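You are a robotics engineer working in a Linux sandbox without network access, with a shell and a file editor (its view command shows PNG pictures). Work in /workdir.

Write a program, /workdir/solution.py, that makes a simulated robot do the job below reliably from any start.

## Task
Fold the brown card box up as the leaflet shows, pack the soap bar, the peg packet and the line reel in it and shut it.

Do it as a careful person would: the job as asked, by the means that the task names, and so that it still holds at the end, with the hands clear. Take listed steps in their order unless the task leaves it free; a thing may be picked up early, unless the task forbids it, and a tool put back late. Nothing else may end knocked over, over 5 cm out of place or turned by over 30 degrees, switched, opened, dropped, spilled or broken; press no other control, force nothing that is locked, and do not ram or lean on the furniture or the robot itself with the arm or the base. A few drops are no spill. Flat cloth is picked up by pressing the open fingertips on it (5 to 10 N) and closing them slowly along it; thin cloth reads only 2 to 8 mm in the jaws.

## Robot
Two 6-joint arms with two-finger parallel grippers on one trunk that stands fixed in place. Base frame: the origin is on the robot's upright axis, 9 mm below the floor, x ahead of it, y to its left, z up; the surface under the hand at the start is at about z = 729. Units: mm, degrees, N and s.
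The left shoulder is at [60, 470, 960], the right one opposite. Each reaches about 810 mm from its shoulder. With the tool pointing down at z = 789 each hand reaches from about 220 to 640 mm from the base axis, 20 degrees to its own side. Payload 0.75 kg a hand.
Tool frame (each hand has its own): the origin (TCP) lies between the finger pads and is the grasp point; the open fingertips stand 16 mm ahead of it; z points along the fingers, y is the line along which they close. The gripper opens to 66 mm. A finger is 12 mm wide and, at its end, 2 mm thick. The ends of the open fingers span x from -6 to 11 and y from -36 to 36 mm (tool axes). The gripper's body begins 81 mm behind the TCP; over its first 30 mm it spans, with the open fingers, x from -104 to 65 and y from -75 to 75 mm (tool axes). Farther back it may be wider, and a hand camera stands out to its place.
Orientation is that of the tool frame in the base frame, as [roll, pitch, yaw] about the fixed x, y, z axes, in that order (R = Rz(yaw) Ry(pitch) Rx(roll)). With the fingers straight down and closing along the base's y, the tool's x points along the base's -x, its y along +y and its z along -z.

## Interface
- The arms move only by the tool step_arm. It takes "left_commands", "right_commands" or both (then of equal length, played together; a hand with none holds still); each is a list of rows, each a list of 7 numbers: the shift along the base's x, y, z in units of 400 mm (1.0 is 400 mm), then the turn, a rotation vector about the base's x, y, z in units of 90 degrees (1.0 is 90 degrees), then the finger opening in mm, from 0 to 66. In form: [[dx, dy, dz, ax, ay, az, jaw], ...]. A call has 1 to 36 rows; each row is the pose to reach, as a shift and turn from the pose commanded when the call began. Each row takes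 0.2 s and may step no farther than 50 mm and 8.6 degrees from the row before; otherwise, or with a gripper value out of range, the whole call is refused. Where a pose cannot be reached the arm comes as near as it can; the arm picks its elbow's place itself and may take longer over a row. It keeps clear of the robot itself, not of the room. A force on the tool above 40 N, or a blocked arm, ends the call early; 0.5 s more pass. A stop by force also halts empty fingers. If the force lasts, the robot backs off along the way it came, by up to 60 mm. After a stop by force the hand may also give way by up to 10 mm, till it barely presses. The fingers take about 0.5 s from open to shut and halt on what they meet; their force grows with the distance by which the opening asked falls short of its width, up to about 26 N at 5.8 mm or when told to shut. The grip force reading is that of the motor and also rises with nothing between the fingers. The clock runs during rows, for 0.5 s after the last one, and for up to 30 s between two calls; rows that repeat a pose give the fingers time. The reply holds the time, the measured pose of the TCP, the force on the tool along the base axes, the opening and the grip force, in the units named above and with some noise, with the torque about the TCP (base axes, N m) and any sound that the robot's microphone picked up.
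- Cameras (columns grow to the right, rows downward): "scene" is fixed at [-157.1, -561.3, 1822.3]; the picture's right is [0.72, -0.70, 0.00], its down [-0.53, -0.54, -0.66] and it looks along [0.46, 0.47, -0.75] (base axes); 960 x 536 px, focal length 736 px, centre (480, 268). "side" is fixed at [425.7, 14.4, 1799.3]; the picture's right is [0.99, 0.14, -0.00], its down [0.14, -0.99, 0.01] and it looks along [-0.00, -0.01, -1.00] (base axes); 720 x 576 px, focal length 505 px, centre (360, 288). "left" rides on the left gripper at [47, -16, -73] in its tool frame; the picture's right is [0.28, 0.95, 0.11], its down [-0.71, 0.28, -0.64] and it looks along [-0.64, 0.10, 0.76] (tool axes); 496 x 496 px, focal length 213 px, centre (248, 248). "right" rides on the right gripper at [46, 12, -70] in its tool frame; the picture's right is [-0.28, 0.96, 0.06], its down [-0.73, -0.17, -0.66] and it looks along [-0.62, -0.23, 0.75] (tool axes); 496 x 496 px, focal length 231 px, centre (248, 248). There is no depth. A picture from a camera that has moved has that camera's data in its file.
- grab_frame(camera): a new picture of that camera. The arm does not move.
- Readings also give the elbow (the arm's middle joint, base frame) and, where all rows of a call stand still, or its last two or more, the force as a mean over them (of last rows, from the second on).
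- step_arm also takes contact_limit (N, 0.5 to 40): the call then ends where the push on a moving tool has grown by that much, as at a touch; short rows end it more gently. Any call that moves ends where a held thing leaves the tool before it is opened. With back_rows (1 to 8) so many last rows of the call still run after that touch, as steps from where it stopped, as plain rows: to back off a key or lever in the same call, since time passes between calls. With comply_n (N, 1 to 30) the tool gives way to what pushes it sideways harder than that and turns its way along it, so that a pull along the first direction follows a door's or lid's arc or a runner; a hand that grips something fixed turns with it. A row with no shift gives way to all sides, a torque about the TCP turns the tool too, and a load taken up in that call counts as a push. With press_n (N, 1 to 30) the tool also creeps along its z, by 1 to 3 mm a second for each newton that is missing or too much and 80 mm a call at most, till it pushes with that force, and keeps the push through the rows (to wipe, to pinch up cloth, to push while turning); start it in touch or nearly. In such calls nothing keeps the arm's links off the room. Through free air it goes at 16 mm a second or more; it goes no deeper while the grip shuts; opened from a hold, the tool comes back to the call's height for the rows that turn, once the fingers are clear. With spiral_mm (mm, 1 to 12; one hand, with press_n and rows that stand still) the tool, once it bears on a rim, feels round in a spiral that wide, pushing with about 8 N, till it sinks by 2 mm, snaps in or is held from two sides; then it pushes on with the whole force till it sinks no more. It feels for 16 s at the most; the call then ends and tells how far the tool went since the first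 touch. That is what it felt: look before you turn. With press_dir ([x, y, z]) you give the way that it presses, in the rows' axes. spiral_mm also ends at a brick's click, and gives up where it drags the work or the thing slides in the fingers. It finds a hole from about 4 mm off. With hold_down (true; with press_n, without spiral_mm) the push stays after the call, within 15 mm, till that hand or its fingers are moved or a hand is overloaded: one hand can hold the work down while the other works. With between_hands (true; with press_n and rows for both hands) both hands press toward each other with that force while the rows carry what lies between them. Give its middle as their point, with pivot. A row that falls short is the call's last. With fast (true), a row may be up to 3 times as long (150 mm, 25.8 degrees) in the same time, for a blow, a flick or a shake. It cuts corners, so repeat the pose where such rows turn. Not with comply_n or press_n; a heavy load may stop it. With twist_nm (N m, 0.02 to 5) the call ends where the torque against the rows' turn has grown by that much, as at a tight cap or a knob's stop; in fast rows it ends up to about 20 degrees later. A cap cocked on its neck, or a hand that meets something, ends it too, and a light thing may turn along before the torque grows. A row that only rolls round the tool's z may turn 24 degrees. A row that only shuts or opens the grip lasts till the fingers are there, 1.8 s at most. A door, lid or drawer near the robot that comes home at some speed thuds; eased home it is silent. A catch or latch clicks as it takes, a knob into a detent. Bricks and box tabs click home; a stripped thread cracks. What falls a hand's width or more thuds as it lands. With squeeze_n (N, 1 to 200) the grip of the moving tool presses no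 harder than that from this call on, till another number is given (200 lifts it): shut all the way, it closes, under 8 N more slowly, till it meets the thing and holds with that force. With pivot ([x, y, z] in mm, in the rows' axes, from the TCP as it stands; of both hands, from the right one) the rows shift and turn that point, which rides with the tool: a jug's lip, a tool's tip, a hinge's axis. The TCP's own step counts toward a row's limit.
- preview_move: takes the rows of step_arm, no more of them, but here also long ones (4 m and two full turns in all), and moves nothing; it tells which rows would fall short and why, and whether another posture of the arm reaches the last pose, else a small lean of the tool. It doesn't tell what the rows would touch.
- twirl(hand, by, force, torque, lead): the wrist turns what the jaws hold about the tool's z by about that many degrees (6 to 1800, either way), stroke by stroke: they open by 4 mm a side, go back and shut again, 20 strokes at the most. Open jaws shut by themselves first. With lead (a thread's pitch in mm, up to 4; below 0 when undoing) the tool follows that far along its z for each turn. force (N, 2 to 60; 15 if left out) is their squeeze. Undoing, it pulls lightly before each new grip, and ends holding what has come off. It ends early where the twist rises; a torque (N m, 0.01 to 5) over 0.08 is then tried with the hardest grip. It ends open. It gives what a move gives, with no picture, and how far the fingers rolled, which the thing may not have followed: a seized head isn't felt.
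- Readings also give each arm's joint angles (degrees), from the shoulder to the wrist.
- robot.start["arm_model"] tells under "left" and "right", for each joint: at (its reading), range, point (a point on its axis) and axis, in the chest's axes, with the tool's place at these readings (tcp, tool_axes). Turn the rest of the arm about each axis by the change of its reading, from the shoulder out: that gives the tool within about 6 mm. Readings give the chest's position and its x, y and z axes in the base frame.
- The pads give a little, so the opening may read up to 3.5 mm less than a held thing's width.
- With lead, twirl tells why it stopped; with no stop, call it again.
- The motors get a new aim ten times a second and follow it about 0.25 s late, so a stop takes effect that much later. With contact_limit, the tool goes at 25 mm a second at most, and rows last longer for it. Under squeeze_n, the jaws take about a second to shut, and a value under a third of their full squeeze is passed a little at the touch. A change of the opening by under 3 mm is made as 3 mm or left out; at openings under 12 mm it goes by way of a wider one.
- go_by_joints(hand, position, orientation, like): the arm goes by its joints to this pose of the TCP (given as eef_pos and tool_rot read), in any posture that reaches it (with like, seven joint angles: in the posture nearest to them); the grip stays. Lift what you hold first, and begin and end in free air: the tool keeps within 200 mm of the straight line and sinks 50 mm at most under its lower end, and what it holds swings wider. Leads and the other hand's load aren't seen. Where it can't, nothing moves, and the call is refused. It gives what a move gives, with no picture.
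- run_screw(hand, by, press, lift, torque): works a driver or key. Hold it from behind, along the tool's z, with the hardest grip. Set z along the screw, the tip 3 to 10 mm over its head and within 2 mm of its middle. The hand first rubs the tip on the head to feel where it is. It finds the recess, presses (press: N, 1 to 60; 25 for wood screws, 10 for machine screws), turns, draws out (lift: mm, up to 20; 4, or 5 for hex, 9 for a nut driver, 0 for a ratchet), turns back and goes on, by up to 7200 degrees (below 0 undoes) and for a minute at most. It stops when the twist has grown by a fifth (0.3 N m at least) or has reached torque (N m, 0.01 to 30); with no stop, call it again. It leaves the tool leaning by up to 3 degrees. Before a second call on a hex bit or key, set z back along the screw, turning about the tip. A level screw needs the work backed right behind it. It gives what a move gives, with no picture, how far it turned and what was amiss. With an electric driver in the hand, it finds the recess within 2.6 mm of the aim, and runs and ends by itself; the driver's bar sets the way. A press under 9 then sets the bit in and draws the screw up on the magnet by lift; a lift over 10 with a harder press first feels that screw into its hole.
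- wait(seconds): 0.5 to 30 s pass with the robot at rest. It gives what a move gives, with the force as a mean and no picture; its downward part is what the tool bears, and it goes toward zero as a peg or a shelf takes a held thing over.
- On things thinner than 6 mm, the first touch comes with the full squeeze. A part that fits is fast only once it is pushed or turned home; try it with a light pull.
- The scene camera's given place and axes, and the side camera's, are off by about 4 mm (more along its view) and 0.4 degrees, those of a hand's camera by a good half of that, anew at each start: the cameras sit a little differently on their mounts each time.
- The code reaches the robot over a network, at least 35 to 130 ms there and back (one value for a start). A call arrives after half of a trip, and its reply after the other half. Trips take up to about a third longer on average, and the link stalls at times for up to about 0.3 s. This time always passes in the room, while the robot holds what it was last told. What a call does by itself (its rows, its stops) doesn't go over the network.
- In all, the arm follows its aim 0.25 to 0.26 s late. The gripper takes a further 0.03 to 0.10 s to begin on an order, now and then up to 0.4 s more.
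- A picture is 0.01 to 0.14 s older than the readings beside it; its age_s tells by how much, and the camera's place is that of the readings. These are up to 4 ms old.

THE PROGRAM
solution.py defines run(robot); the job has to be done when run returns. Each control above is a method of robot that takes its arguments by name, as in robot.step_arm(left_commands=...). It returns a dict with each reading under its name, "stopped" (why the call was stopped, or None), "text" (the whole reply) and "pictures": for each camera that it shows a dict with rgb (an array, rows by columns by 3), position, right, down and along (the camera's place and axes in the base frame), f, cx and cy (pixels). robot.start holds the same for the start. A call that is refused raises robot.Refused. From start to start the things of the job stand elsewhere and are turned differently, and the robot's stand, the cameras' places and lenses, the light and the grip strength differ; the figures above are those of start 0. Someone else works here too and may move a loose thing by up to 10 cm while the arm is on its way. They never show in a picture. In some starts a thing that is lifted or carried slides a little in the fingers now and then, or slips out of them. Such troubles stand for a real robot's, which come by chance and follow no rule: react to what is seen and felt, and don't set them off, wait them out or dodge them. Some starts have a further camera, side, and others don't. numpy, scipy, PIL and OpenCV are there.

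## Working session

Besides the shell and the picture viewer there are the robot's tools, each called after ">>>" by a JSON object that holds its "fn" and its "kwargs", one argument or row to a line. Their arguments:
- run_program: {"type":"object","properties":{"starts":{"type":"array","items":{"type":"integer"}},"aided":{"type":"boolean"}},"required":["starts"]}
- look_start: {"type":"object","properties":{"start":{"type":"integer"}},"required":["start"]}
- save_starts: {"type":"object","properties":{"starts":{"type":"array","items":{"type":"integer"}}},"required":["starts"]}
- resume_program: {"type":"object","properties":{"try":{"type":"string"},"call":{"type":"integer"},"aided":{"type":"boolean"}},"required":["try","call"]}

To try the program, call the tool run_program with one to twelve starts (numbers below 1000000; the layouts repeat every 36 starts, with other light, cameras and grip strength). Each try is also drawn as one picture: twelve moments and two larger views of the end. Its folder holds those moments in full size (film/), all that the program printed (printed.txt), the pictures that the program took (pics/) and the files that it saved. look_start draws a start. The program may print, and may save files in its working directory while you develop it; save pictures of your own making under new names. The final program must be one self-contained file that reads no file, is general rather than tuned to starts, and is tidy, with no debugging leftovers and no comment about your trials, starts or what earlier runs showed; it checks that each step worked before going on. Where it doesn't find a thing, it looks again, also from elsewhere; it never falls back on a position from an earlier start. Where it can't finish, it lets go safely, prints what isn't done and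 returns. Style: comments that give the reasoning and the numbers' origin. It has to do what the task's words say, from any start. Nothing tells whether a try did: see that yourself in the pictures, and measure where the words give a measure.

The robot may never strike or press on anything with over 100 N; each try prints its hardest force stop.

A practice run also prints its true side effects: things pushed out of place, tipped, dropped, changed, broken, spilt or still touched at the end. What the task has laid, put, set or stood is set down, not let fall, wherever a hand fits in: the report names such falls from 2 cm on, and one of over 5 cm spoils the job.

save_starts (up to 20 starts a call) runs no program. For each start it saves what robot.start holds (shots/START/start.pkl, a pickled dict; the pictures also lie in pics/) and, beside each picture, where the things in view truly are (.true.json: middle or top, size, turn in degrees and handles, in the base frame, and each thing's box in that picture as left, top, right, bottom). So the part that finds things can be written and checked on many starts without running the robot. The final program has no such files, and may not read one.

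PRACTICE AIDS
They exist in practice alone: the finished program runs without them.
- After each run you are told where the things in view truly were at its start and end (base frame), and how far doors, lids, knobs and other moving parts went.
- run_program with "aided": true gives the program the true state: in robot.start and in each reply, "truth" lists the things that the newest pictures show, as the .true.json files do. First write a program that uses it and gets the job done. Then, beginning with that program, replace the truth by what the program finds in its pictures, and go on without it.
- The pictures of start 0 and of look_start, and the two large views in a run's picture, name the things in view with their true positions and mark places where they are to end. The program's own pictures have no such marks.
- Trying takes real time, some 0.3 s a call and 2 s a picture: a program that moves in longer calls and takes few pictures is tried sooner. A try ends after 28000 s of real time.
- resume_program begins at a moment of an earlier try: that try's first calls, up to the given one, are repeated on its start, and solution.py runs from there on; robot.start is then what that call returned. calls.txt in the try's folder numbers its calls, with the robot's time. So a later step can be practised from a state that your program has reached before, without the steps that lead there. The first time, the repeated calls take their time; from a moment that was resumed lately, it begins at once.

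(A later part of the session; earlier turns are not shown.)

```bash
cd /workdir && cat src/a_base.py src/b_arm.py src/e_fold.py
```

```text
import re

import cv2
import numpy as np
from scipy import ndimage
from scipy.spatial.transform import Rotation

HANDS = ("left", "right")
X, Y, Z = np.eye(3)


class Failed(Exception):
    """A step could not be done; the text says which."""


# ---------------------------------------------------------------- poses

def unit(v):
    v = np.asarray(v, float)
    return v / np.linalg.norm(v, axis=-1, keepdims=True)


def rot(v):
    """Rotation matrix of a rotation vector (radians)."""
    a = float(np.sqrt(v[0] ** 2 + v[1] ** 2 + v[2] ** 2))
    if a < 1e-12:
        return np.eye(3)
    x, y, z = v[0] / a, v[1] / a, v[2] / a
    k = np.array([[0, -z, y], [z, 0, -x], [-y, x, 0]])
    return np.eye(3) + np.sin(a) * k + (1 - np.cos(a)) * k @ k


def turn(axis, degrees):
    return rot(np.asarray(axis, float) * np.radians(degrees))


def rotvec(r):
    v = 0.5 * np.array([r[2, 1] - r[1, 2], r[0, 2] - r[2, 0], r[1, 0] - r[0, 1]])
    sin, cos = np.sqrt(v @ v), (r[0, 0] + r[1, 1] + r[2, 2] - 1) / 2
    if cos < -0.99:
        return Rotation.from_matrix(r[:3, :3]).as_rotvec()
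    return v * (np.arctan2(sin, cos) / sin if sin > 1e-12 else 1)


def pose(p=(0, 0, 0), r=None):
    t = np.eye(4)
    t[:3, 3] = p
    if r is not None:
        t[:3, :3] = r
    return t


def inverse(t):
    return pose(-t[:3, :3].T @ t[:3, 3], t[:3, :3].T)


def apply(t, points):
    return np.asarray(points, float) @ t[:3, :3].T + t[:3, 3]


def about(point, axis, degrees):
    """The motion that turns things about a line."""
    r = turn(axis, degrees)
    return pose(point - r @ point, r)


def gap(a, b):
    """Shift and rotation vector that lead from pose a to pose b."""
    return b[:3, 3] - a[:3, 3], rotvec(b[:3, :3] @ a[:3, :3].T)


def blend(a, b, f):
    shift, spin = gap(a, b)
    return pose(a[:3, 3] + f * shift, rot(f * spin) @ a[:3, :3])


def heading(v):
    return np.degrees(np.arctan2(v[1], v[0]))


def wrap(degrees, period=360):
    return (degrees + period / 2) % period - period / 2


# ---------------------------------------------------------------- arms

TIP = np.array([3.5, 0, 16])
JOINTS = [0, 1, 3, 4, 5, 6]     # the third of the seven readings is a dummy
BAND = np.array([0.15, 0.65, 0.33, 0.15, 0.17, 0.2])
STICK = np.array([0.08, 0.25, 0.2, 0.3, 0.3, 0.3])
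SAG = np.array([0.16, 0.16, 0.1, 0.47, 0.56, 1.16])


class Arm:
    def __init__(self, start, hand):
        self.hand = hand
        model = start["arm_model"][hand]
        chest = pose(start["chest position"], np.array(start["chest axes"]).T)
        self.at = np.array(model["at"])[JOINTS]
        self.limits = np.array(model["range"])[JOINTS].T + [[3], [-3]]
        self.points = apply(chest, np.array(model["point"])[JOINTS])
        self.axes = unit(np.array(model["axis"])[JOINTS] @ chest[:3, :3].T)
        u, _, v = np.linalg.svd(np.array(model["tool_axes"]).T)
        self.tool = chest @ pose(model["tcp"], u @ v)
        self.shoulder = self.points[1]
        self.error = np.zeros(6)
        self.jaw = 66.0
        self.push = np.zeros(3)
        self.read(start)
        self.lead = 0.18 * SAG * self.loads(self.q)
        self.command = self.order(self.q, self.lead)
        self.aim = self.q.copy()

    def chain(self, q):
        t, axes, points = np.eye(4), [], []
        for axis, point, angle in zip(self.axes, self.points, q - self.at):
            t = t @ about(point, axis, angle)
            axes.append(t[:3, :3] @ axis)
            points.append(t[:3, :3] @ point + t[:3, 3])
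        return t @ self.tool, np.array(axes), np.array(points)

    def solve(self, goal, q):
        q = np.array(q, float)
        for _ in range(40):
            t, axes, points = self.chain(q)
            shift, spin = gap(t, goal)
            miss = np.r_[shift, 200 * spin]
            if miss @ miss < 1e-3:
                break
            jac = np.c_[np.cross(axes, t[:3, 3] - points), 200 * axes].T
            step = np.degrees(np.linalg.solve(jac.T @ jac + 25 * np.eye(6), jac.T @ miss))
            q = np.clip(q + step * min(1, 20 / abs(step).max()), *self.limits)
        return q, np.sqrt(miss @ miss)

    def read(self, reply):
        h = self.hand
        self.reading = pose(reply[h + "_eef_pos"], Rotation.from_euler("xyz", reply[h + "_tool_rot"], degrees=True).as_matrix())
        self.q = np.array(reply[h + "_joint angles"])[JOINTS]
        t, axes, points = self.chain(self.q)
        shift, spin = gap(t, self.reading)
        jac = np.c_[np.cross(axes, t[:3, 3] - points), 60 * axes].T
        self.q += np.degrees(np.linalg.solve(jac.T @ jac + 3600 * np.eye(6), jac.T @ np.r_[shift, 60 * spin]))
        self.opening, self.grip = reply[h + "_finger_gap"], reply[h + "_grasp_force"]
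        self.force = np.array(reply.get(h + "_mean force", reply[h + "_force"]))

    def loads(self, q):
        """Gravity's moment about each joint, in N m, for rough link weights."""
        t, axes, points = self.chain(q)
        out = np.zeros(6)
        for place, newtons, joints in ((points[2], 8, 2), (points[4], 5, 3), (apply(t, [-10, 0, -110]), 8, 6)):
            arm = place - points[:joints]
            out[:joints] += newtons * (arm[:, 0] * axes[:joints, 1] - arm[:, 1] * axes[:joints, 0]) / 1000
        return out

    def true(self, q=None):
        q = self.q if q is None else q
        return self.chain(q + self.error)[0]

    def joints_for(self, goal, q):
        real, miss = self.solve(goal, q + self.error)
        return real - self.error, miss

    def posture(self, goal):
        """Joint angles for a pose, with the wrist bent downward."""
        waist = self.axes[0, 2] * heading(goal[:3, 3] - 180 * goal[:3, 2] - self.shoulder)
        q = np.array([waist, 30, 90, 0, 55, 0.0])
        q[5] = np.clip(np.degrees(gap(self.chain(q)[0], goal)[1] @ self.chain(q)[1][5]), -165, 165)
        return self.joints_for(goal, q)

    def strain(self, goals, floor):
        """How awkward a run of poses is: near the joints' limits, a straight wrist or the deck."""
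        q, _ = self.posture(goals[0][0])
        worst = 0
        for goal, _ in goals:
            q, miss = self.joints_for(goal, q)
            hull = apply(self.chain(q)[0], HULL)
            room = min(np.maximum(hull[:, 0] - DECK_X, hull[:, 2] - DECK_Z).min(), apply(goal, HULL)[:, 2].min() - floor - 10)
            margin = np.minimum(q - self.limits[0], self.limits[1] - q).min()
            worst = max(worst, 100 * (miss > 1) + max(0, 12 - margin) + max(0, 30 - abs(q[4])) + 5 * max(0, 5 - room))
        return worst

    def order(self, q, lead):
        t, axes, points = self.chain(q)
        pushing = np.cross(axes, apply(t, TIP) - points) @ self.push / 1000
        lead = np.where(lead * pushing < -0.2, 0, lead)
        return self.chain(q + lead + SAG * (1.45 * pushing - self.loads(q)))[0]

    def band(self, q):
        band = BAND.copy()
        band[1] += 0.07 * abs(self.loads(q)[1])
        return band


class Hands:
    def __init__(self, robot):
        self.robot = robot
        self.arms = {h: Arm(robot.start, h) for h in HANDS}
        self.left, self.right = self.arms["left"], self.arms["right"]
        self.reply, self.heard = robot.start, ""

    def route(self, arm, goals, pace):
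        """Joint angles and jaw openings, row by row, through a list of (pose, opening)."""
        q, jaw, rows = arm.aim, arm.jaw, []
        here = arm.true(q)
        for goal in goals:
            goal, opening = goal if isinstance(goal, tuple) else (goal, jaw)
            shift, spin = gap(here, goal)
            n = int(max(1, np.ceil(np.linalg.norm(shift) / pace - 0.05), np.ceil(np.degrees(np.linalg.norm(spin)) / min(7, 1.5 + pace / 3))))
            for i in range(1, n + 1):
                q, miss = arm.joints_for(blend(here, goal, i / n), q)
                if miss > 3 and i == n:
                    raise Failed(f"the {arm.hand} arm does not reach {goal[:3, 3].round()} {q.round()}")
                rows.append((q, jaw + (opening - jaw) * i / n))
            here, jaw = goal, opening
        return rows

    def move(self, pace=30, free=HANDS, rest=1, options=None, **goals):
        routes = {h: self.route(self.arms[h], g if isinstance(g, list) else [g], pace) for h, g in goals.items()}
        return self.play(routes, free, rest, options)

    def travel(self, hand, goal, height):
        """Rise to a height, swing over by the joints and come down on the goal."""
        arm = self.arms[hand]
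        here, (there, jaw) = arm.true(arm.aim), goal
        height = max(height, min(there[2, 3], here[2, 3] + 80))
        over = [pose(max(0, height - t[2, 3]) * Z) @ t for t in (here, there)]
        rows = self.route(arm, over[:1], 35)
        end, miss = arm.posture(there)
        if miss > 3:
            raise Failed(f"the {hand} arm does not reach {there[:3, 3].round()}")
        down = [end]
        steps = int((over[1][2, 3] - there[2, 3]) / 30) + 1
        for i in range(steps):
            down.append(arm.joints_for(blend(there, over[1], (i + 1) / steps), down[-1])[0])
        first, last = rows[-1][0], down.pop()
        n = int(max(abs(last - first).max() / 7.5, np.linalg.norm(gap(*over)[0]) / 40)) + 1
        rows += [(first + (last - first) * (i + 1) / n, jaw) for i in range(n)] + [(q, jaw) for q in down[::-1]]
        return self.play({hand: rows})

    def play(self, routes, free=HANDS, rest=1, options=None):
        n = max(len(r) for r in routes.values())
        state = {h: (self.arms[h].aim, self.arms[h].lead, self.arms[h].jaw) for h in routes}
        plan = {h: [] for h in routes}
        for i in range(n):
            new, pause = {}, False
            for h, route in routes.items():
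                arm = self.arms[h]
                q0, lead0, _ = state[h]
                q, jaw = route[min(i, len(route) - 1)]
                band = arm.band(q)
                lead = np.clip(lead0 + 20 * (q - q0), -band, band)
                pause |= abs(lead - lead0)[1] > 1.0 and not arm.push.any()
                new[h] = (q, lead, jaw)
            for h in routes:
                q, lead, jaw = new[h]
                if pause:
                    plan[h].append((self.arms[h].order(state[h][0], lead), state[h][2]))
                plan[h].append((self.arms[h].order(q, lead), jaw))
            state = new
        self.heard = ""
        steps = [dict(zip(plan, step)) for step in zip(*plan.values())]
        steps += steps[-1:] * rest
        for _ in range(20):
            done = self.send(steps, options or {})
            slipped = "left the tool" in (self.reply["stopped"] or "")
            steps = steps[done - 1:done] * 2 * slipped + steps[done:]
            if not steps or self.reply["stopped"] and not slipped:
                break
        for h, arm in self.arms.items():
            arm.read(self.reply)
            if h in routes:
                arm.aim, arm.lead = state[h][:2]
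                if self.reply["stopped"]:
                    arm.aim, arm.lead = arm.q.copy(), np.zeros(6)
                elif h in free:
                    band = arm.band(arm.q) + STICK
                    arm.lead = np.clip(arm.aim + arm.lead - arm.q, -band, band)
                    arm.aim = arm.q.copy()
                    arm.command = arm.order(arm.aim, arm.lead)
        return self.reply["stopped"]


    def send(self, steps, options):
        """Play as many of the steps as one call holds; tell how many are done."""
        last = {h: self.arms[h].command for h in steps[0]}
        rows = []
        for i, step in enumerate(steps):
            gaps = [gap(last[h], t) for h, (t, _) in step.items()]
            parts = int(max(max(np.linalg.norm(s) / 49, np.degrees(np.linalg.norm(w)) / 8.4) for s, w in gaps)) + 1
            if rows and (len(rows) + parts > 36 or any(np.linalg.norm(gap(self.arms[h].command, t)[1]) > 2.8 for h, (t, _) in step.items())):
                break
            rows += [(i, {h: (blend(last[h], t, (k + 1) / parts), jaw) for h, (t, jaw) in step.items()}) for k in range(parts)]
            last = {h: t for h, (t, _) in step.items()}
        call = dict(options)
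        for h in last:
            arm = self.arms[h]
            call[h + "_commands"] = [[*map(float, np.concatenate(gap(arm.command, row[h][0])) / np.repeat([400, np.pi / 2], 3)), float(row[h][1])] for _, row in rows]
            arm.command, arm.jaw = rows[-1][1][h]
        self.reply = self.robot.step_arm(**call)
        self.heard += " ".join(l for l in self.reply["text"].splitlines() if "click" in l or "sound" in l or "thud" in l)
        if "short" in self.reply["text"] or self.reply["stopped"]:
            log("   MOVE", self.reply["t"], (self.reply["stopped"] or "")[:80], re.findall(r"\(row.*short.*", self.reply["text"])[:1], len(rows), *[(self.arms[h].command[:3, 3].round(), self.arms[h].command[:3, 2], self.reply[h + "_joint angles"]) for h in last])
        if not self.reply["stopped"]:
            return rows[-1][0] + 1
        number = re.search(r"row (\d+)", self.reply["stopped"])
        done, row = rows[min(len(rows), int(number[1])) - 1 if number else -1]
        for h in last:
            arm = self.arms[h]
            arm.read(self.reply)
            arm.command, arm.jaw = arm.reading, row[h][1]
        return done + 1

# ---------------------------------------------------------------- hand poses at a crease

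DECK_X, DECK_Z = 178, 842
BLOCKS = np.array([[[-15, 15], [-75, 75], [-100, -75]], [[-115, -35], [-30, 30], [-145, -93]], [[30, 67], [-25, 25], [-97, -73]], [[-35, 35], [-35, 35], [-170, -100]]], float)
HULL = np.array([[x, y, z] for xs, ys, zs in BLOCKS for x in xs for y in ys for z in zs])


def polar(r, degrees, off=0.0):
    """A point r along a flap that stands at this angle and off to its outer side: (outward, up) from the crease."""
    a = np.radians(degrees)
    return np.array([r * np.cos(a) + off * np.sin(a), r * np.sin(a) - off * np.cos(a)])


class Plane:
    """Hand poses in an upright plane."""

    def __init__(self, origin, out, flip=1, tilt=0.0, up=Z):
        self.frame = pose(origin, np.array([np.cross(out, up), out, up]).T)
        self.rest = turn(Y, tilt) @ np.diag([-flip, flip, -1.0])
        self.flip = flip
        self.corner = 3.7 - 4.7 * np.clip(self.rest[2, 0] * 20, -1, 1)

    def hand(self, point, lean, opening, tip=0, jaw=None):
        """The outer (1) or inner (-1) fingertip, or their middle, at a point; the hand leans inward."""
        r = turn(X, lean) @ self.rest
        t = self.frame @ pose([0, *point] - r @ [self.corner, tip * self.flip * opening / 2, 16], r)
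        return t, float(np.clip(opening if jaw is None else jaw, 0, 66))

    def pinned(self, inset, lean, opening, jaw=None, up=0):
        """The inner fingertip on the card; as the hand leans, the tip rolls onto its 2 mm thick back."""
        return self.hand([-inset, 1 + up + 2.5 * np.sin(np.radians(max(0, lean)))], lean, opening, -1, jaw)


def Crease(box, angles, name, along=0.0, tilt=0.0, flip=1):
    """The plane across a crease."""
    parent, point, axis, _ = CUT[name]
    t = box @ frames(angles)[parent]
    return Plane(apply(t, np.array([*point, 0]) + along * abs(axis)), t[:3, :3] @ np.cross(Z, axis), flip, tilt, t[:3, 2])


def lifted(goal, by):
    return pose(by * Z) @ goal[0], goal[1]
```

```bash
cd /workdir && cat src/c_model.py src/d_eyes.py dev.py
```

```text
# ---------------------------------------------------------------- the blank

CARD = 2.8
HALF_U, HALF_V, WALL = 96.6, 89.1, 51.1
EAR_V = 85.7


def mirrored(half):
    return half + [(-u, v) for u, v in half[::-1]]


def die_cut():
    """name: (parent, point of the crease, its axis, outline), in the flat blank's frame."""
    cut = {
        "base": (None, (0, 0), X, mirrored([(96.6, -89.1), (96.6, 89.1)])),
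        "front": ("base", (0, -89.1), -X, mirrored([(98, -140.2), (98, -96), (96.6, -89.1)])),
        "top": ("front", (0, -140.2), -X, mirrored([(93.5, -147), (93.5, -140.2)])),
        "inner": ("top", (0, -147), -X, mirrored([(36, -196.7), (38, -200), (70, -200), (72, -196.7), (91, -196.7), (93.5, -147)])),
        "back": ("base", (0, 89.1), X, mirrored([(96.6, 89.1), (96.6, 140.2)])),
        "lid": ("back", (0, 140.2), X, mirrored([(92.1, 140.2), (92.1, 308.6)])),
        "flap": ("lid", (0, 308.6), X, mirrored([(87.5, 308.6), (75.4, 351)])),
    }
    for s in (-1, 1):
        cut["side", s] = ("base", (s * 96.6, 0), -s * Y, [(s * u, v) for u, v in [(96.6, -85.7), (147.7, -85.7), (147.7, 85.7), (96.6, 85.7)]])
        cut["wing", s] = ("lid", (s * 92.1, 224), -s * Y, [(s * u, v) for u, v in [(92.1, 146), (103, 149), (113, 156.5), (122, 167), (135, 193), (135, 284.8), (92.1, 301.5)]])
        for e in (-1, 1):
            cut["ear", s, e] = (("side", s), (s * 122, e * 85.7), e * X, [(s * u, e * v) for u, v in [(99.7, 85.7), (146, 85.7), (146, 125.5), (136, 145 - 0.7 * e), (99.7, 145 - 0.7 * e)]])
    return cut


CUT = die_cut()
PANELS = list(CUT)
SLOTS = [[(s * 36, -85.0), (s * 72, -85.0), (s * 72, -79.8), (s * 36, -79.8)] for s in (-1, 1)]


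def inside(outline, points):
    """Which of the points (n by 2) lie in a polygon."""
    a = np.asarray(outline, float)
    b = np.roll(a, -1, 0)
    u, v = points[:, :1], points[:, 1:2]
    cross = (a[:, 1] > v) != (b[:, 1] > v)
    at = a[:, 0] + (v - a[:, 1]) * (b[:, 0] - a[:, 0]) / (b[:, 1] - a[:, 1] + 1e-12)
    return (cross & (u < at)).sum(1) % 2 == 1


def edge_samples(spacing=7):
    """Points on the cut edges and creases: panel number, place, outward normal, is it a crease."""
    rows = []
    for k, name in enumerate(PANELS):
        _, point, axis, outline = CUT[name]
        for ring in [outline] + (SLOTS if name == "base" else []):
            ring, hole = np.array(ring, float), ring is not outline
            for a, b in zip(ring, np.roll(ring, -1, 0)):
                n = int(np.linalg.norm(b - a) / spacing)
                if n == 0:
                    continue
                places = a + (b - a) * ((np.arange(n) + 0.5) / n)[:, None]
                out = unit([b[1] - a[1], a[0] - b[0]])
                if inside(ring, places[:1] + 0.1 * out)[0] != hole:
                    out = -out
                for p in places:
                    beyond = [other for other in PANELS if other != name and inside(CUT[other][3], (p + 0.3 * out)[None])[0]]
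                    if not beyond or beyond[0] == CUT[name][0]:
                        rows.append((k, *p, 0, *out, 0, bool(beyond)))
    rows = np.array(rows)
    return rows[:, 0].astype(int), rows[:, 1:4], rows[:, 4:7], rows[:, 7] > 0


EDGE_PANEL, EDGE_PLACE, EDGE_OUT, EDGE_CREASE = edge_samples()


def frames(angles):
    """Pose of each panel in the box's frame, for crease angles given by name."""
    out = {None: np.eye(4)}
    for name, (parent, point, axis, _) in CUT.items():
        angle = angles.get(name, 0)
        out[name] = out[parent] @ about(np.array([*point, 0.0]), axis, angle) if angle else out[parent]
    return out


# ---------------------------------------------------------------- pictures

class View:
    def __init__(self, picture):
        self.rgb = np.ascontiguousarray(picture["rgb"])
        u, _, v = np.linalg.svd(np.array([picture["right"], picture["down"], picture["along"]], float).T)
        self.given = pose(picture["position"], u @ v)
        self.place = self.given.copy()
        self.f, self.centre = picture["f"], np.array([picture["cx"], picture["cy"]]) - 0.5
        r, g, b = cv2.split(np.log(self.rgb.astype(np.float32) + 12))
        self.tones = cv2.merge([(r + g + b) / 3, r - g, (r + g) / 2 - b])
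        light = cv2.GaussianBlur(self.rgb[..., 0], (0, 0), 1)
        dark = (light < 0.36 * np.percentile(light, 85)).astype(np.uint8)
        self.dark = cv2.dilate(cv2.morphologyEx(dark, cv2.MORPH_OPEN, np.ones((7, 7), np.uint8)), np.ones((7, 7), np.uint8))

    def project(self, points, place=None):
        p = apply(inverse(self.place if place is None else place), points)
        return self.centre + self.f * p[..., :2] / np.maximum(p[..., 2:], 5)

    def cast(self, pixels, z):
        """Where the pixels' rays meet the level plane at height z."""
        pixels = np.asarray(pixels, float)
        rays = np.concatenate([(pixels - self.centre) / self.f, np.ones_like(pixels[..., :1])], -1) @ self.place[:3, :3].T
        return self.place[:3, 3] + rays * (z - self.place[2, 3]) / np.minimum(rays[..., 2:], -1e-3)


def sample(image, pixels, outside=0):
    flat = pixels.reshape(len(pixels), -1, 2).astype(np.float32)
    got = cv2.remap(image, flat[..., 0], flat[..., 1], cv2.INTER_LINEAR, borderMode=cv2.BORDER_CONSTANT, borderValue=outside)
    return got.reshape(pixels.shape[:-1] + image.shape[2:])


def hidden(points, eye, panels, own=None):
    """Which points a panel hides from the eye."""
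    out = np.zeros(len(points), bool)
    for k, name in enumerate(PANELS):
        back = inverse(panels[k])
        e, p = apply(back, eye), apply(back, points)
        test = np.flatnonzero((p[:, 2] * np.sign(e[2]) < -0.5) & (own != k))
        hit = p[test] + (e - p[test]) * (p[test, 2] / (p[test, 2] - e[2]))[:, None]
        out[test] |= inside(CUT[name][3], hit)
    return out


def panel_poses(box, angles):
    f = frames(angles)
    return np.array([box @ f[name] for name in PANELS])


class Edges:
    """The box's edges that a view should show, and how well the picture backs each at each sideways offset."""

    def __init__(self, view, place, panels, reach, skip=()):
        eye = place[:3, 3]
        t = panels[EDGE_PANEL]
        mid = np.einsum("nij,nj->ni", t[:, :3, :3], EDGE_PLACE) + t[:, :3, 3]
        out, up = np.einsum("nij,nj->ni", t[:, :3, :3], EDGE_OUT), t[:, :3, 2]
        sight = unit(eye - mid)
        face = np.sign((sight * up).sum(1))
        pixel = view.project(mid, place)
        along = view.project(mid + np.cross(up, out), place) - pixel
        scale = np.linalg.norm(along, axis=1) + 1e-9
        along /= scale[:, None]
        normal = along[:, ::-1] * [1, -1]
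        across = ((view.project(mid + out, place) - pixel) * normal).sum(1)
        thick = abs(((view.project(mid + up, place) - pixel) * normal).sum(1)) * CARD
        parent = panels[[PANELS.index(CUT[n][0] or n) for n in PANELS]][EDGE_PANEL][:, :3, 2]
        bent = EDGE_CREASE & ((parent * up).sum(1) < 0.94)
        rim = ~EDGE_CREASE & ((sight * out).sum(1) > 0) & (thick > 0.35)
        lift = np.where(rim, 0, face * CARD / 2)
        self.local = EDGE_PLACE + lift[:, None] * Z
        pixel = view.project(mid + up * lift[:, None], place)
        size = view.rgb.shape[1::-1]
        keep = (apply(inverse(place), mid)[:, 2] > 25) & (pixel > 3).all(1) & (pixel < np.subtract(size, 4)).all(1)
        keep &= ~np.isin(EDGE_PANEL, [PANELS.index(n) for n in skip])
        keep &= ~EDGE_CREASE | bent | ((abs(across) > 0.3) & (face > 0))
        keep[keep] = ~hidden((mid + 2 * sight)[keep], eye, panels, EDGE_PANEL[keep])
        keep &= sample(view.dark, pixel[None], 1)[0] == 0
        self.index = np.flatnonzero(keep)
        self.view, self.reach = view, reach
        self.local, self.panel, self.pixel, self.normal = self.local[keep], EDGE_PANEL[keep], pixel[keep], normal[keep]
        self.weight = np.clip(scale[keep] * 7 / 6, 0.3, 1)
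        self.offsets = np.arange(-reach, reach + 1.0)
        if not keep.any():
            self.score = np.zeros((0, len(self.offsets)))
            return
        rim, bent, crease = rim[keep], bent[keep], EDGE_CREASE[keep]
        span = np.arange(-reach - 9, reach + 10.0)
        run = np.linspace(-1, 1, 7) * np.clip(3.5 * scale[keep], 3, 7)[:, None]
        grid = self.pixel[:, None, None] + span[:, None, None] * self.normal[:, None, None] + run[:, None, :, None] * along[keep][:, None, None]
        profile = sample(view.tones, grid).mean(2)
        blind = ndimage.maximum_filter1d(sample(view.dark, grid, 1).max(2), 5, 1) > 0
        slope = ndimage.gaussian_filter1d(profile, 1.2, 1, order=1)
        step = np.sqrt(((slope / [0.016, 0.0045, 0.008]) ** 2).sum(2))
        width = np.where(crease, 1.7 * abs(across[keep]), 0.5 * thick[keep])
        ridge = np.zeros_like(step)
        sigmas = np.array([1.0, 1.5, 2.2, 3.2])
        nearest = abs(np.log(width[:, None] / sigmas + 1e-9)).argmin(1)
        for k, sigma in enumerate(sigmas):
            line = profile[nearest == k, :, 0]
            smooth = ndimage.gaussian_filter1d(line, 0.7 * sigma, 1)
            d = int(round(2.2 * sigma))
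            left, right = np.roll(smooth, d, 1) - smooth, np.roll(smooth, -d, 1) - smooth
            ridge[nearest == k] = np.maximum(0, np.minimum((left + right) / 2, 2 * np.minimum(left, right)))
        raw = np.where((crease & ~bent)[:, None], ridge / 0.022, np.where(rim[:, None], np.maximum(ridge / 0.04, np.minimum(0.6 * step, 1.5 + 0.02 * step)), step))
        raw = ndimage.gaussian_filter1d(raw, 0.6, 1)
        score = raw ** 2 / (raw ** 2 + 3) * (raw / (ndimage.maximum_filter1d(raw, 7, 1) + 1e-6)) ** 4
        self.score = np.where(blind, 0.1, score)[:, 9:-9]

    def shift(self, place, panels):
        t = panels[self.panel]
        points = np.einsum("nij,nj->ni", t[:, :3, :3], self.local) + t[:, :3, 3]
        return ((self.view.project(points, place) - self.pixel) * self.normal).sum(1)


def align(views, scene, spread, skip=(), search=True, x=None):
    """Fit numbers x (prior: zero, give or take spread) so that the edges of scene(x) lie on those in the views.

    scene(x) gives the cameras' poses and the panels' poses.
    """
    spread = np.asarray(spread, float)
    n = len(spread)
    x = np.zeros(n) if x is None else np.asarray(x) / spread
    rng = np.random.default_rng(0)
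    for reach in (36, 10, 6) if search else (10, 6):
        places, panels = scene(x * spread)
        edges = [Edges(v, p, panels, reach, skip) for v, p in zip(views, places)]
        columns = []
        for k in range(n):
            places, panels = scene((x + 0.01 * np.eye(n)[k]) * spread)
            columns.append(np.concatenate([e.shift(p, panels) for e, p in zip(edges, places)]) / 0.01)
        jac = np.array(columns).T
        score, weight = np.concatenate([e.score for e in edges]), np.concatenate([e.weight for e in edges])
        if len(score) < 10:
            return x * spread, np.diag(spread ** 2), 0.0
        offsets, rows = edges[0].offsets, np.arange(len(score))
        d = np.zeros(n)
        if reach > 10:
            crowd = rng.normal(size=(600, n))
            crowd[0] = 0
            for blur in (6, 6, 4, 4, 2.5, 2.5, 1.5, 1.5):
                soft = ndimage.gaussian_filter1d(score, blur, 1, mode="nearest") * blur ** 0.5
                soft = (soft - soft.mean(1, keepdims=True)) * weight[:, None]
                soft[:, [0, -1]] = 0
                at = np.clip(np.rint(crowd @ jac.T).astype(int) + reach, 0, 2 * reach)
                merit = soft[rows, at].sum(1) - 0.25 * ((x + crowd) ** 2).sum(1)
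                best = crowd[np.argsort(-merit)[:30]]
                shape = np.linalg.cholesky(np.linalg.inv(n * jac.T @ jac / len(jac) / blur ** 2 + 4 * np.eye(n)))
                crowd = np.r_[best, np.repeat(best, 15, 0) + rng.normal(size=(450, n)) @ shape.T]
            d = best[0]
        for sigma in {36: (3, 2.5, 2, 2), 10: (3, 2.5, 2, 2, 1.5, 1.5), 6: (1.5, 1.5, 1.2, 1.2, 1.2, 1.2)}[reach]:
            near = score * np.exp(-0.5 * ((offsets - (jac @ d)[:, None]) / sigma) ** 2)
            total = near.sum(1)
            trust = 0.5 * weight * total ** 2 / (total ** 2 + 0.3) / sigma ** 2
            info = jac.T @ (jac * trust[:, None]) + np.eye(n)
            d = np.linalg.solve(info, jac.T @ (trust * (near @ offsets) / (total + 1e-9)) - x)
        x = x + d
    support = (weight * np.minimum(total, 1)).sum() / (weight.sum() + 5)
    return x * spread, np.linalg.inv(info) * np.outer(spread, spread), support


def nudge(t, x, centre=None):
    """Pose t shifted by x[:3] (mm) and turned by x[3:6] (degrees, base axes) about a centre."""
    centre = t[:3, 3] if centre is None else centre
    r = rot(np.radians(x[3:6]))
    return pose(centre + x[:3] - r @ centre, r) @ t


# ---------------------------------------------------------------- looking

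CELL = 2.5
TABLE = np.stack(np.meshgrid(np.arange(-200, 1000, CELL), np.arange(-600, 900, CELL), indexing="ij"), -1)


def from_above(view, image, z, outside=0):
    """A picture laid out on the level plane at height z, one pixel for each cell of TABLE."""
    return sample(image, view.project(np.dstack([TABLE, np.full(TABLE.shape[:2], z)])), outside)


def edge_maps(view, z):
    """For twelve directions of an edge's normal, how much each cell of a level plane looks like such an edge."""
    tones = from_above(view, cv2.GaussianBlur(view.tones, (0, 0), 0.8), z) / np.float32([0.016, 0.0045, 0.008])
    blind = cv2.dilate(from_above(view, view.dark, z, 1), np.ones((5, 5), np.uint8)) > 0
    gx, gy = np.gradient(tones, axis=(0, 1))
    xx, xy, yy = [cv2.GaussianBlur((a * b).sum(2), (0, 0), 0.9) for a, b in ((gx, gx), (gx, gy), (gy, gy))]
    maps = []
    for a in np.radians(np.arange(12) * 30.0):
        score = np.maximum(0, ((xx - yy) * float(np.cos(a)) + 2 * xy * float(np.sin(a))) / (xx + yy + 3)) ** 2 * ~blind
        maps.append((score - cv2.blur(score, (13, 13))) * ~blind)
    return maps


def search(views, z, angles, skip=()):
    """The pose on the table at which the box's level edges fit the views best, and how clearly it beats any other."""
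    panels = panel_poses(np.eye(4), angles)[EDGE_PANEL]
    points = np.einsum("nij,nj->ni", panels[:, :3, :3], EDGE_PLACE) + panels[:, :3, 3]
    runs = np.einsum("nij,nj->ni", panels[:, :3, :3], np.cross(Z, EDGE_OUT))
    use = (abs(runs[:, 2]) < 0.35) & (points[:, 2] < 60) & ~np.isin(EDGE_PANEL, [PANELS.index(name) for name in skip])
    points, runs, weights = points[use], runs[use], np.where(EDGE_CREASE[use], 0.3, 1).astype(np.float32)
    layers = np.rint(points[:, 2] / 12.5) * 12.5
    margin = int(380 / CELL)
    size = np.subtract(TABLE.shape[:2], 2 * margin)
    yaws, total = np.arange(-50, 50.5, 1.25), 0
    for view in views:
        maps = {layer: edge_maps(view, z + layer) for layer in set(layers)}
        fit = np.zeros((len(yaws), *size), np.float32)
        for sheet, yaw in zip(fit, yaws):
            cells = np.rint(points @ turn(Z, yaw).T / CELL).astype(int) + margin
< truncated lines 289-330 >
....bracket[hand]) / view.rgb.shape[1::-1]
        return ((share > 0.03) & (share < [0.97, 0.42])).all(-1)

    def sight(self, view, box):
        """Where a camera stands in the flat blank's frame, by its picture alone."""
        place = inverse(box) @ self.place(view)
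        x, spread, view.support = align([view], lambda x: ([nudge(place, x, 0 * Z)], FLAT), [12, 12, 7, 1.5, 1.5, 3])
        view.seen = nudge(place, x, 0 * Z)
        view.weights = np.linalg.cholesky(np.linalg.inv(spread + np.diag([0.5, 0.5, 0.5, 0.1, 0.1, 0.1]) ** 2)).T

    def calibrate(self, views, box, anew=False):
        """Fit the blank's pose, the joints' offsets and the cameras' mounts to the sightings; odd ones count little."""
        for view in views:
            if anew or view.seen is None:
                self.sight(view, box)
        errors = [self.arms[h].error for h in HANDS] + list(self.mount.values())
        spread = np.r_[[1, 0.5, 0.5, 2, 2, 2] * 2, np.concatenate([np.repeat([2, 0.25] if c in HANDS else [4, 0.4], 3) for c in self.mount]), 50, 50, 20, 10]

        def misses(x):
            x = x * spread
            for error, values in zip(errors, x[:-4].reshape(-1, 6)):
                error[:] = values
            moved = nudge(box, np.r_[x[-4:-1], 0, 0, x[-1]])
            motions = [inverse(moved) @ self.place(v) @ inverse(v.seen) for v in views]
            return np.array([v.weights @ np.r_[m[:3, 3], np.degrees(rotvec(m))] for v, m in zip(views, motions)]), moved

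        x = np.r_[np.concatenate(errors), np.zeros(4)] / spread
        miss = misses(x)[0]
        jac = np.stack([(misses(x + step)[0] - miss) * 1e3 for step in 1e-3 * np.eye(len(x))], -1)
        trust = np.ones(len(views))
        for scale in np.geomspace(2000, 20, 12):
            step = np.linalg.solve(np.einsum("n,nij,nik->jk", trust, jac, jac) + np.eye(len(x)), -np.einsum("n,nij,ni->j", trust, jac, miss) - x)
            trust = 1 / (1 + ((miss + jac @ step) ** 2).sum(1) / scale)
        return misses(x + step)[1], trust


def branch(names):
    """These panels and all that hang on them."""
    out = list(names)
    for name, (parent, *_) in CUT.items():
        if parent in out and name not in out:
            out.append(name)
    return out


def refine(views, box, angles, loose, skip=(), slide=0):
    """Fit the box's pose on the table and the loose creases' angles; with slide (mm), search that far for the pose."""
    def state(x):
        return nudge(box, np.r_[x[:2], 0, 0, 0, x[2]]), {**angles, **{name: angles[name] + a for name, a in zip(loose, x[3:])}}

    def scene(x):
        shifts = np.zeros((len(views), 3)) if slide else x[3 + len(loose):].reshape(-1, 3)
        return [pose(shift) @ view.place for view, shift in zip(views, shifts)], panel_poses(*state(x))

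    spread = [slide, slide, slide / 3] if slide else [3, 3, 1] + [2.5] * len(loose) + [0.3 if view.camera in HANDS else 1 for view in views for _ in "xyz"]
    x, _, support = align(views, scene, spread, skip, slide > 0)
    return *state(x), support


def merit(views, box, angles, skip=()):
    """How much of the edges that the views should show they do show, less what is missing."""
    panels = panel_poses(box, angles)
    edges = [Edges(view, view.place, panels, 1, skip) for view in views]
    return sum(e.weight @ (e.score.max(1, initial=0) - 0.35) for e in edges)


def track(views, box, angles, worked):
    """Follow the box: its pose by the panels that were left alone, then each worked crease's angle, then all at once."""
    box = refine(views, box, angles, [], branch(worked), 12)[0]
    for k, name in enumerate(worked):
        skip = set(PANELS) - set(branch([name])) | set(branch(worked[k + 1:]))
        options = np.arange(-36 if name[0] == "ear" else 0, 115, 0.7 if name in ("back", "lid") else 2)
        angles = max(({**angles, name: a} for a in options), key=lambda option: merit(views, box, option, skip))
    return refine(views, box, angles, list(angles))


def disc(radius):
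    size = 2 * int(radius / CELL) + 1
    return cv2.getStructuringElement(cv2.MORPH_ELLIPSE, (size, size))


def cells(points):
    """Indices into TABLE for points of the base frame."""
    index = np.clip(np.rint((np.asarray(points)[..., :2] - TABLE[0, 0]) / CELL), 0, np.subtract(TABLE.shape[:2], 1)).astype(int)
    return index[..., 0], index[..., 1]


def chart(views, box):
    """For each cell, how far it is from the things that stand on the table, and how far inside the table's edge."""
    places = apply(inverse(box), np.c_[TABLE.reshape(-1, 2), np.zeros(TABLE.size // 2)])
    blank = np.any([inside(outline, places) for *_, outline in CUT.values()], 0).reshape(TABLE.shape[:2]).astype(np.uint8)
    blank = cv2.dilate(blank, disc(10))
    border = cv2.dilate(blank, disc(50)) > blank
    votes = 100.0 * blank
    for view in views:
        tones = cv2.GaussianBlur(from_above(view, view.tones, box[2, 3]), (0, 0), 1.5)
        seen = from_above(view, view.dark | (view.rgb[..., 0] > 245), box[2, 3], 1) == 0
        seen &= np.linalg.norm(TABLE - view.place[:2, 3], axis=2) < 2.5 * (view.place[2, 3] - box[2, 3])
        if (border & seen).sum() > 1500:
            wood = np.median(tones[border & seen], 0)
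            like = (((tones - wood) / [0.6, 0.035 + 0.08 * wood[2], max(0.075, 0.25 * wood[2])]) ** 2).sum(2) < 1
            votes += seen * (cv2.morphologyEx(like.astype(np.uint8), cv2.MORPH_OPEN, disc(10)) - 0.4)
    parts = ndimage.label(cv2.morphologyEx((votes > 0).astype(np.uint8), cv2.MORPH_OPEN, disc(10)))[0]
    bare = (parts == parts[cells(box[:3, 3])]).astype(np.uint8)
    top = cv2.fillConvexPoly(np.zeros_like(bare), cv2.convexHull(cv2.findNonZero(bare)), 1)
    things = cv2.morphologyEx(top & (1 - bare) & (votes != 0), cv2.MORPH_OPEN, disc(40))
    return [CELL * (ndimage.distance_transform_edt(free) - ndimage.distance_transform_edt(1 - free)) for free in (1 - things, top)]


import pickle
np.set_printoptions(precision=1,suppress=True,linewidth=200)
def log(*a):
    with open('log.txt','a') as f: print(*a,file=f)
def draw(view,panels,place=None,s=2,col=(0,255,255),img=None):
    place=view.place if place is None else place
    im=cv2.resize(view.rgb,None,fx=s,fy=s,interpolation=cv2.INTER_CUBIC) if img is None else img
    e=Edges(view,place,panels,2)
    for p,sc in zip(e.pixel,e.score): cv2.circle(im,tuple(int(round(a)) for a in (p+.5)*s-.5),1,col if sc[1:4].max()>.3 else (255,0,0),-1)
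    return im
OFFS={18:{'left':[-0.09,0.0,-0.1,0.5,0.29,2.3],'right':[0.09,0.15,-0.38,-0.18,0.47,-1.19]}}
NAMES={'front wall':'front','wall top':'top','inner wall':'inner','back wall':'back','lid':'lid','lid flap':'flap','left side':('side',-1),'right side':('side',1),'left lid wing':('wing',-1),'right lid wing':('wing',1),
 'left front ear':('ear',-1,-1),'right front ear':('ear',1,-1),'left back ear':('ear',-1,1),'right back ear':('ear',1,1)}
def short(n): return n if isinstance(n,str) else n[0][0]+''.join('+' if k>0 else '-' for k in n[1:])
MID={'base':(0,0),'front':(0,-114.8),'top':(0,-143.6),'inner':(0,-172),'back':(0,114.7),'lid':(0,224.4)}
for s_ in (-1,1):
    MID['side',s_]=(122.1*s_,0); MID['ear',s_,-1]=(122.1*s_,-115.1); MID['ear',s_,1]=(122.1*s_,114.2)
def true_state(truth,A):
    C={}
    for t in truth:
        n=t['name'].replace('brown card box ','')
        if n in NAMES: A[NAMES[n]]=t['now']; C[NAMES[n]]=t['centre']
        if n=='brown card box': C['base']=t['centre']
    F=frames(A); ks=[k for k in C if k in MID and (CUT[k][0] in C or k=='base')]
    if len(ks)<3: return None,C
    p=np.array([apply(F[k],[*MID[k],0]) for k in ks]); q=np.array([C[k] for k in ks])
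    r=Rotation.align_vectors(q-q.mean(0),p-p.mean(0))[0].as_matrix()
    if r[2,2]>np.cos(np.radians(.8)): r=turn(Z,heading(r[:,0]))
    return pose(q.mean(0)-r@p.mean(0),r),C
def tr(robot,label,cams=('side','scene'),A={}):
    T=[]
    for c in cams:
        r=robot.grab_frame(camera=c); T+=r['truth']
        from PIL import Image
        tr.n=getattr(tr,'n',0)+1; Image.fromarray(r['pictures'][c]['rgb']).save(f't{tr.n:03d}_{c}_{label}.png')
    B,C=true_state(T,A)
    log(getattr(robot,'n','')-len(cams),label,None if B is None else f'{B[:3,3]} yaw {heading(B[:3,0]):.1f} tilt {np.degrees(np.arccos(min(1,B[2,2]))):.0f}',' '.join(f'{short(n)}={A[n]:.1f}'+'?'*(n not in C) for n in PANELS if n in A and abs(A[n])>.6))
    return B,dict(A)
def hand(p,toward,across,at=(3.5,0,16)):
    z=unit(toward); y=unit(np.asarray(across,float)-z*(z@across)); R=np.array([np.cross(y,z),y,z]).T
    return pose(np.asarray(p,float)-R@at,R)
import time
class Dev(Folder):
    cheat=True; verbose=True
    def note(s,*a): log('  #',*[short(k) if isinstance(k,tuple) and k in CUT else k for k in a])
    def truth(s):
        s.real=getattr(s,'real',{}); B,C=true_state(s.robot.seen,s.real); s.robot.seen=[]
        if B is not None:
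            if not hasattr(s,'off'): s.off=s.box@inverse(B); log('  # off',(s.box-B)[:3,3],round(heading(s.off[:3,0]),2))
            B=s.off@B
        return B,C
    def dump(s,name,views,**k): pickle.dump(dict(views=[(v.camera,v.rgb,v.f,v.centre,v.place) for v in views],box=s.box,**k),open(name+'.pkl','wb'))
    def survey(s):
        super().survey()
        if s.robot.seen: s.truth()
    def feel(s,c=None,n=None):
        a={}
        if n and s.verbose and not s.fake and 'truth' in s.robot.start: true_state(s.robot.grab_frame(camera=s.arm.hand)['truth'],a); s.robot.seen=[]
        log('   ',st(s,c) if c else f'F {s.arm.force} o {s.arm.opening}',*[f'{short(k)}={a[k]:.0f}' for k in ([CUT[n][0]]*(n[0]=='ear')+[k for k in branch([n]) if k==n or k[0]!='ear']+[('ear',1,-1),('side',1)]*(n=='front') if n else []) if k in a],s.hands.heard)
    def see(s,views,worked):
        if s.fake:
            s.support=.7
            for n in worked[:1]: s.angles[n]=min(s.angle(n)+(25 if n[0]!='ear' else 110),{'ear':85,'side':91,'wing':95}.get(n[0],80))
            return
        before=s.box.copy(),dict(s.angles); t=time.process_time(); err=None
        try: super().see(views,worked)
        except Failed as e: err=e
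        t=time.process_time()-t
        head=f"{s.robot.n-len(views)} t{s.hands.reply['t']:.0f}/{time.time()-s.robot.t0:.0f} {'+'.join(map(short,worked[:1])) or 'pose'}"
        B,C=s.truth() if s.robot.seen else (None,{})
        pickle.dump(dict(views=[(v.camera,v.rgb,v.f,v.centre,v.place) for v in views],worked=worked,before=before,true=(B,dict(getattr(s,'real',{})),list(C)),got=(s.box,s.angles)),open(f'look{s.robot.n:04d}.pkl','wb'))
        if B is None:
            log(head,s.box[:2,3],f'{heading(s.box[:3,0]):.1f}',*[f'{short(n)}={a:.0f}' for n,a in s.angles.items() if n in worked or abs(a-before[1].get(n,0))>2],f'sup {s.support:.2f}')
        else:
            E={n:s.angle(n)-s.real[n] for n in s.real if n in C}; d=s.amiss(B)
            bad=d>4 or any(abs(e)>8 for n,e in E.items() if n!='inner')
            log(head,B[:2,3],f'{heading(B[:3,0]):.1f}',*[f'{short(n)}={a:.0f}' for n,a in s.real.items() if n in worked or abs(a-before[1].get(n,0))>3],f'| err {d:.1f}',*[f'{short(n)}{e:+.0f}' for n,e in E.items() if abs(e)>2.5],f'sup {s.support:.2f} {t:.1f}s'+' BAD'*bool(bad))
            if bad and s.cheat: s.box,s.angles,err=pose([*B[:2,3],s.box[2,3]],turn(Z,heading(B[:3,0]))),{n:a for n,a in s.real.items() if n in s.angles or abs(a)>3},None
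        s.robot.save()
        if err: raise err
class Tap:
    """robot wrapper: saves the program's state before each call, keyed by the last motion's time, for resume_program"""
    def __init__(s,robot): s.r=robot; s.start=robot.start; s.Refused=robot.Refused; s.J=None; s.last=None; s.n=0; s.seen=[]; s.t0=time.time()
    def save(s):
        if s.J is None or s.last is None or type(s.r).__name__=='Fake': return
        st=({h:dict(a.__dict__) for h,a in s.J.hands.arms.items()},{k:v for k,v in s.J.__dict__.items() if k not in ('robot','hands','arm','eyes') and not callable(v)},s.n,
            {k:v for k,v in s.J.eyes.__dict__.items() if k not in ('robot','arms','first')} if hasattr(s.J,'eyes') else {})
        pickle.dump(st,open(key(s.last),'wb'))
    def __getattr__(s,n):
        def f(**k):
            s.n+=1; r=getattr(s.r,n)(**k)
            if 'left_eef_pos' in r: s.last=r
            if n=='grab_frame': s.seen+=r.get('truth',[])
            return r
        return f
def key(r): return '/workdir/state/'+'_'.join(f'{a:.1f}' for a in [r['t'],*r['left_eef_pos'],*r['right_eef_pos']])+'.pkl'
def dev(robot,i=18,cls=None):
    import glob
    robot=Tap(robot)
    if not robot.start.get('pictures'):
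        robot.start=dict(robot.start,pictures={})
        for c in ('scene','side','left','right'):
            try: robot.start['pictures'].update(robot.r.grab_frame(camera=c)['pictures'])
            except robot.Refused: pass
    J=(cls or Dev)(robot); robot.J=J
    if robot.start['t']>1:
        me=np.array([robot.start['t'],*robot.start['left_eef_pos'],*robot.start['right_eef_pos']])
        f=min(glob.glob('/workdir/state/*'),key=lambda f:abs(np.array(f[15:-4].split('_'),float)-me)@[3,1,1,1,1,1,1])
        arms,job,robot.n,eyes=pickle.load(open(f,'rb')); log('resumed',f[15:-4],me)
        for g in sorted(glob.glob('/workdir/runs/*/calls.txt'))[::-1]:
            k=[int(l.split()[0]) for l in open(g) if l.split()[1:4]==[f"{robot.start['t']:.1f}",'s','step_arm'] and abs(int(l.split()[0])-robot.n)<6]
            if k: robot.n=k[0]+len(robot.start['pictures']); break
        for h in HANDS: J.hands.arms[h].__dict__.update(arms[h],error=arms[h]['error'][:6])
        J.__dict__.update(job)
        if eyes: J.eyes.__dict__.update(eyes)
    play=J.hands.play
    def play2(*a,**k): r=play(*a,**k); robot.save(); return r
    J.hands.play=play2
    J.fake=type(robot.r).__name__=='Fake'
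    return J

def run(robot):
    try: main(robot)
    except Failed as e: log('FAILED',e)
def ang(J,n):
    a={}; true_state(J.robot.grab_frame(camera='left' if n!='front' else 'scene')['truth'],a); return a.get(n) if n not in('top','front','inner') else ' '.join(f'{a[k]:.0f}' if k in a else '?' for k in['front','top','inner']+[('side',-1),('side',1),('ear',-1,-1),('ear',1,-1)]*(n=='front'))
def st(J,c):
    A=J.arm; t=apply(inverse(c.frame)@A.true(),[[c.corner,s*c.flip*A.opening/2,16] for s in (-1,1)])
    return f"in {t[0,1]:.1f},{t[0,2]:.1f} out {t[1,1]:.1f},{t[1,2]:.1f} ({heading(t[1,1:]):.1f}) F {A.force} o {A.opening} g {J.hands.reply[A.hand+'_grasp_force']}"
def probe(J,c,name,tag=''):
    a={}; B,_=true_state(J.robot.grab_frame(camera=J.arm.hand)['truth'],a); J.robot.seen=[]
    d=0 if B is None else ((J.off@B)[:3,3]-J.box[:3,3])@c.frame[:3,1]
    t=J.tips(c); A=J.arm
    log(f"  {tag} lean {heading(t[1]-t[0]):.1f} flap",*[f'{a.get(n,np.nan):.1f}' for n in branch([name])[:2]],f"o {A.opening} g {J.hands.reply[A.hand+'_grasp_force']} in {t[0,0]-d:.1f},{t[0,1]:.1f} out {t[1,0]-d:.1f},{t[1,1]:.1f} d {d:.1f} F {A.force@c.frame[:3,1]:.0f},{A.force[2]:.0f}")
    return a.get(name,0)
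```

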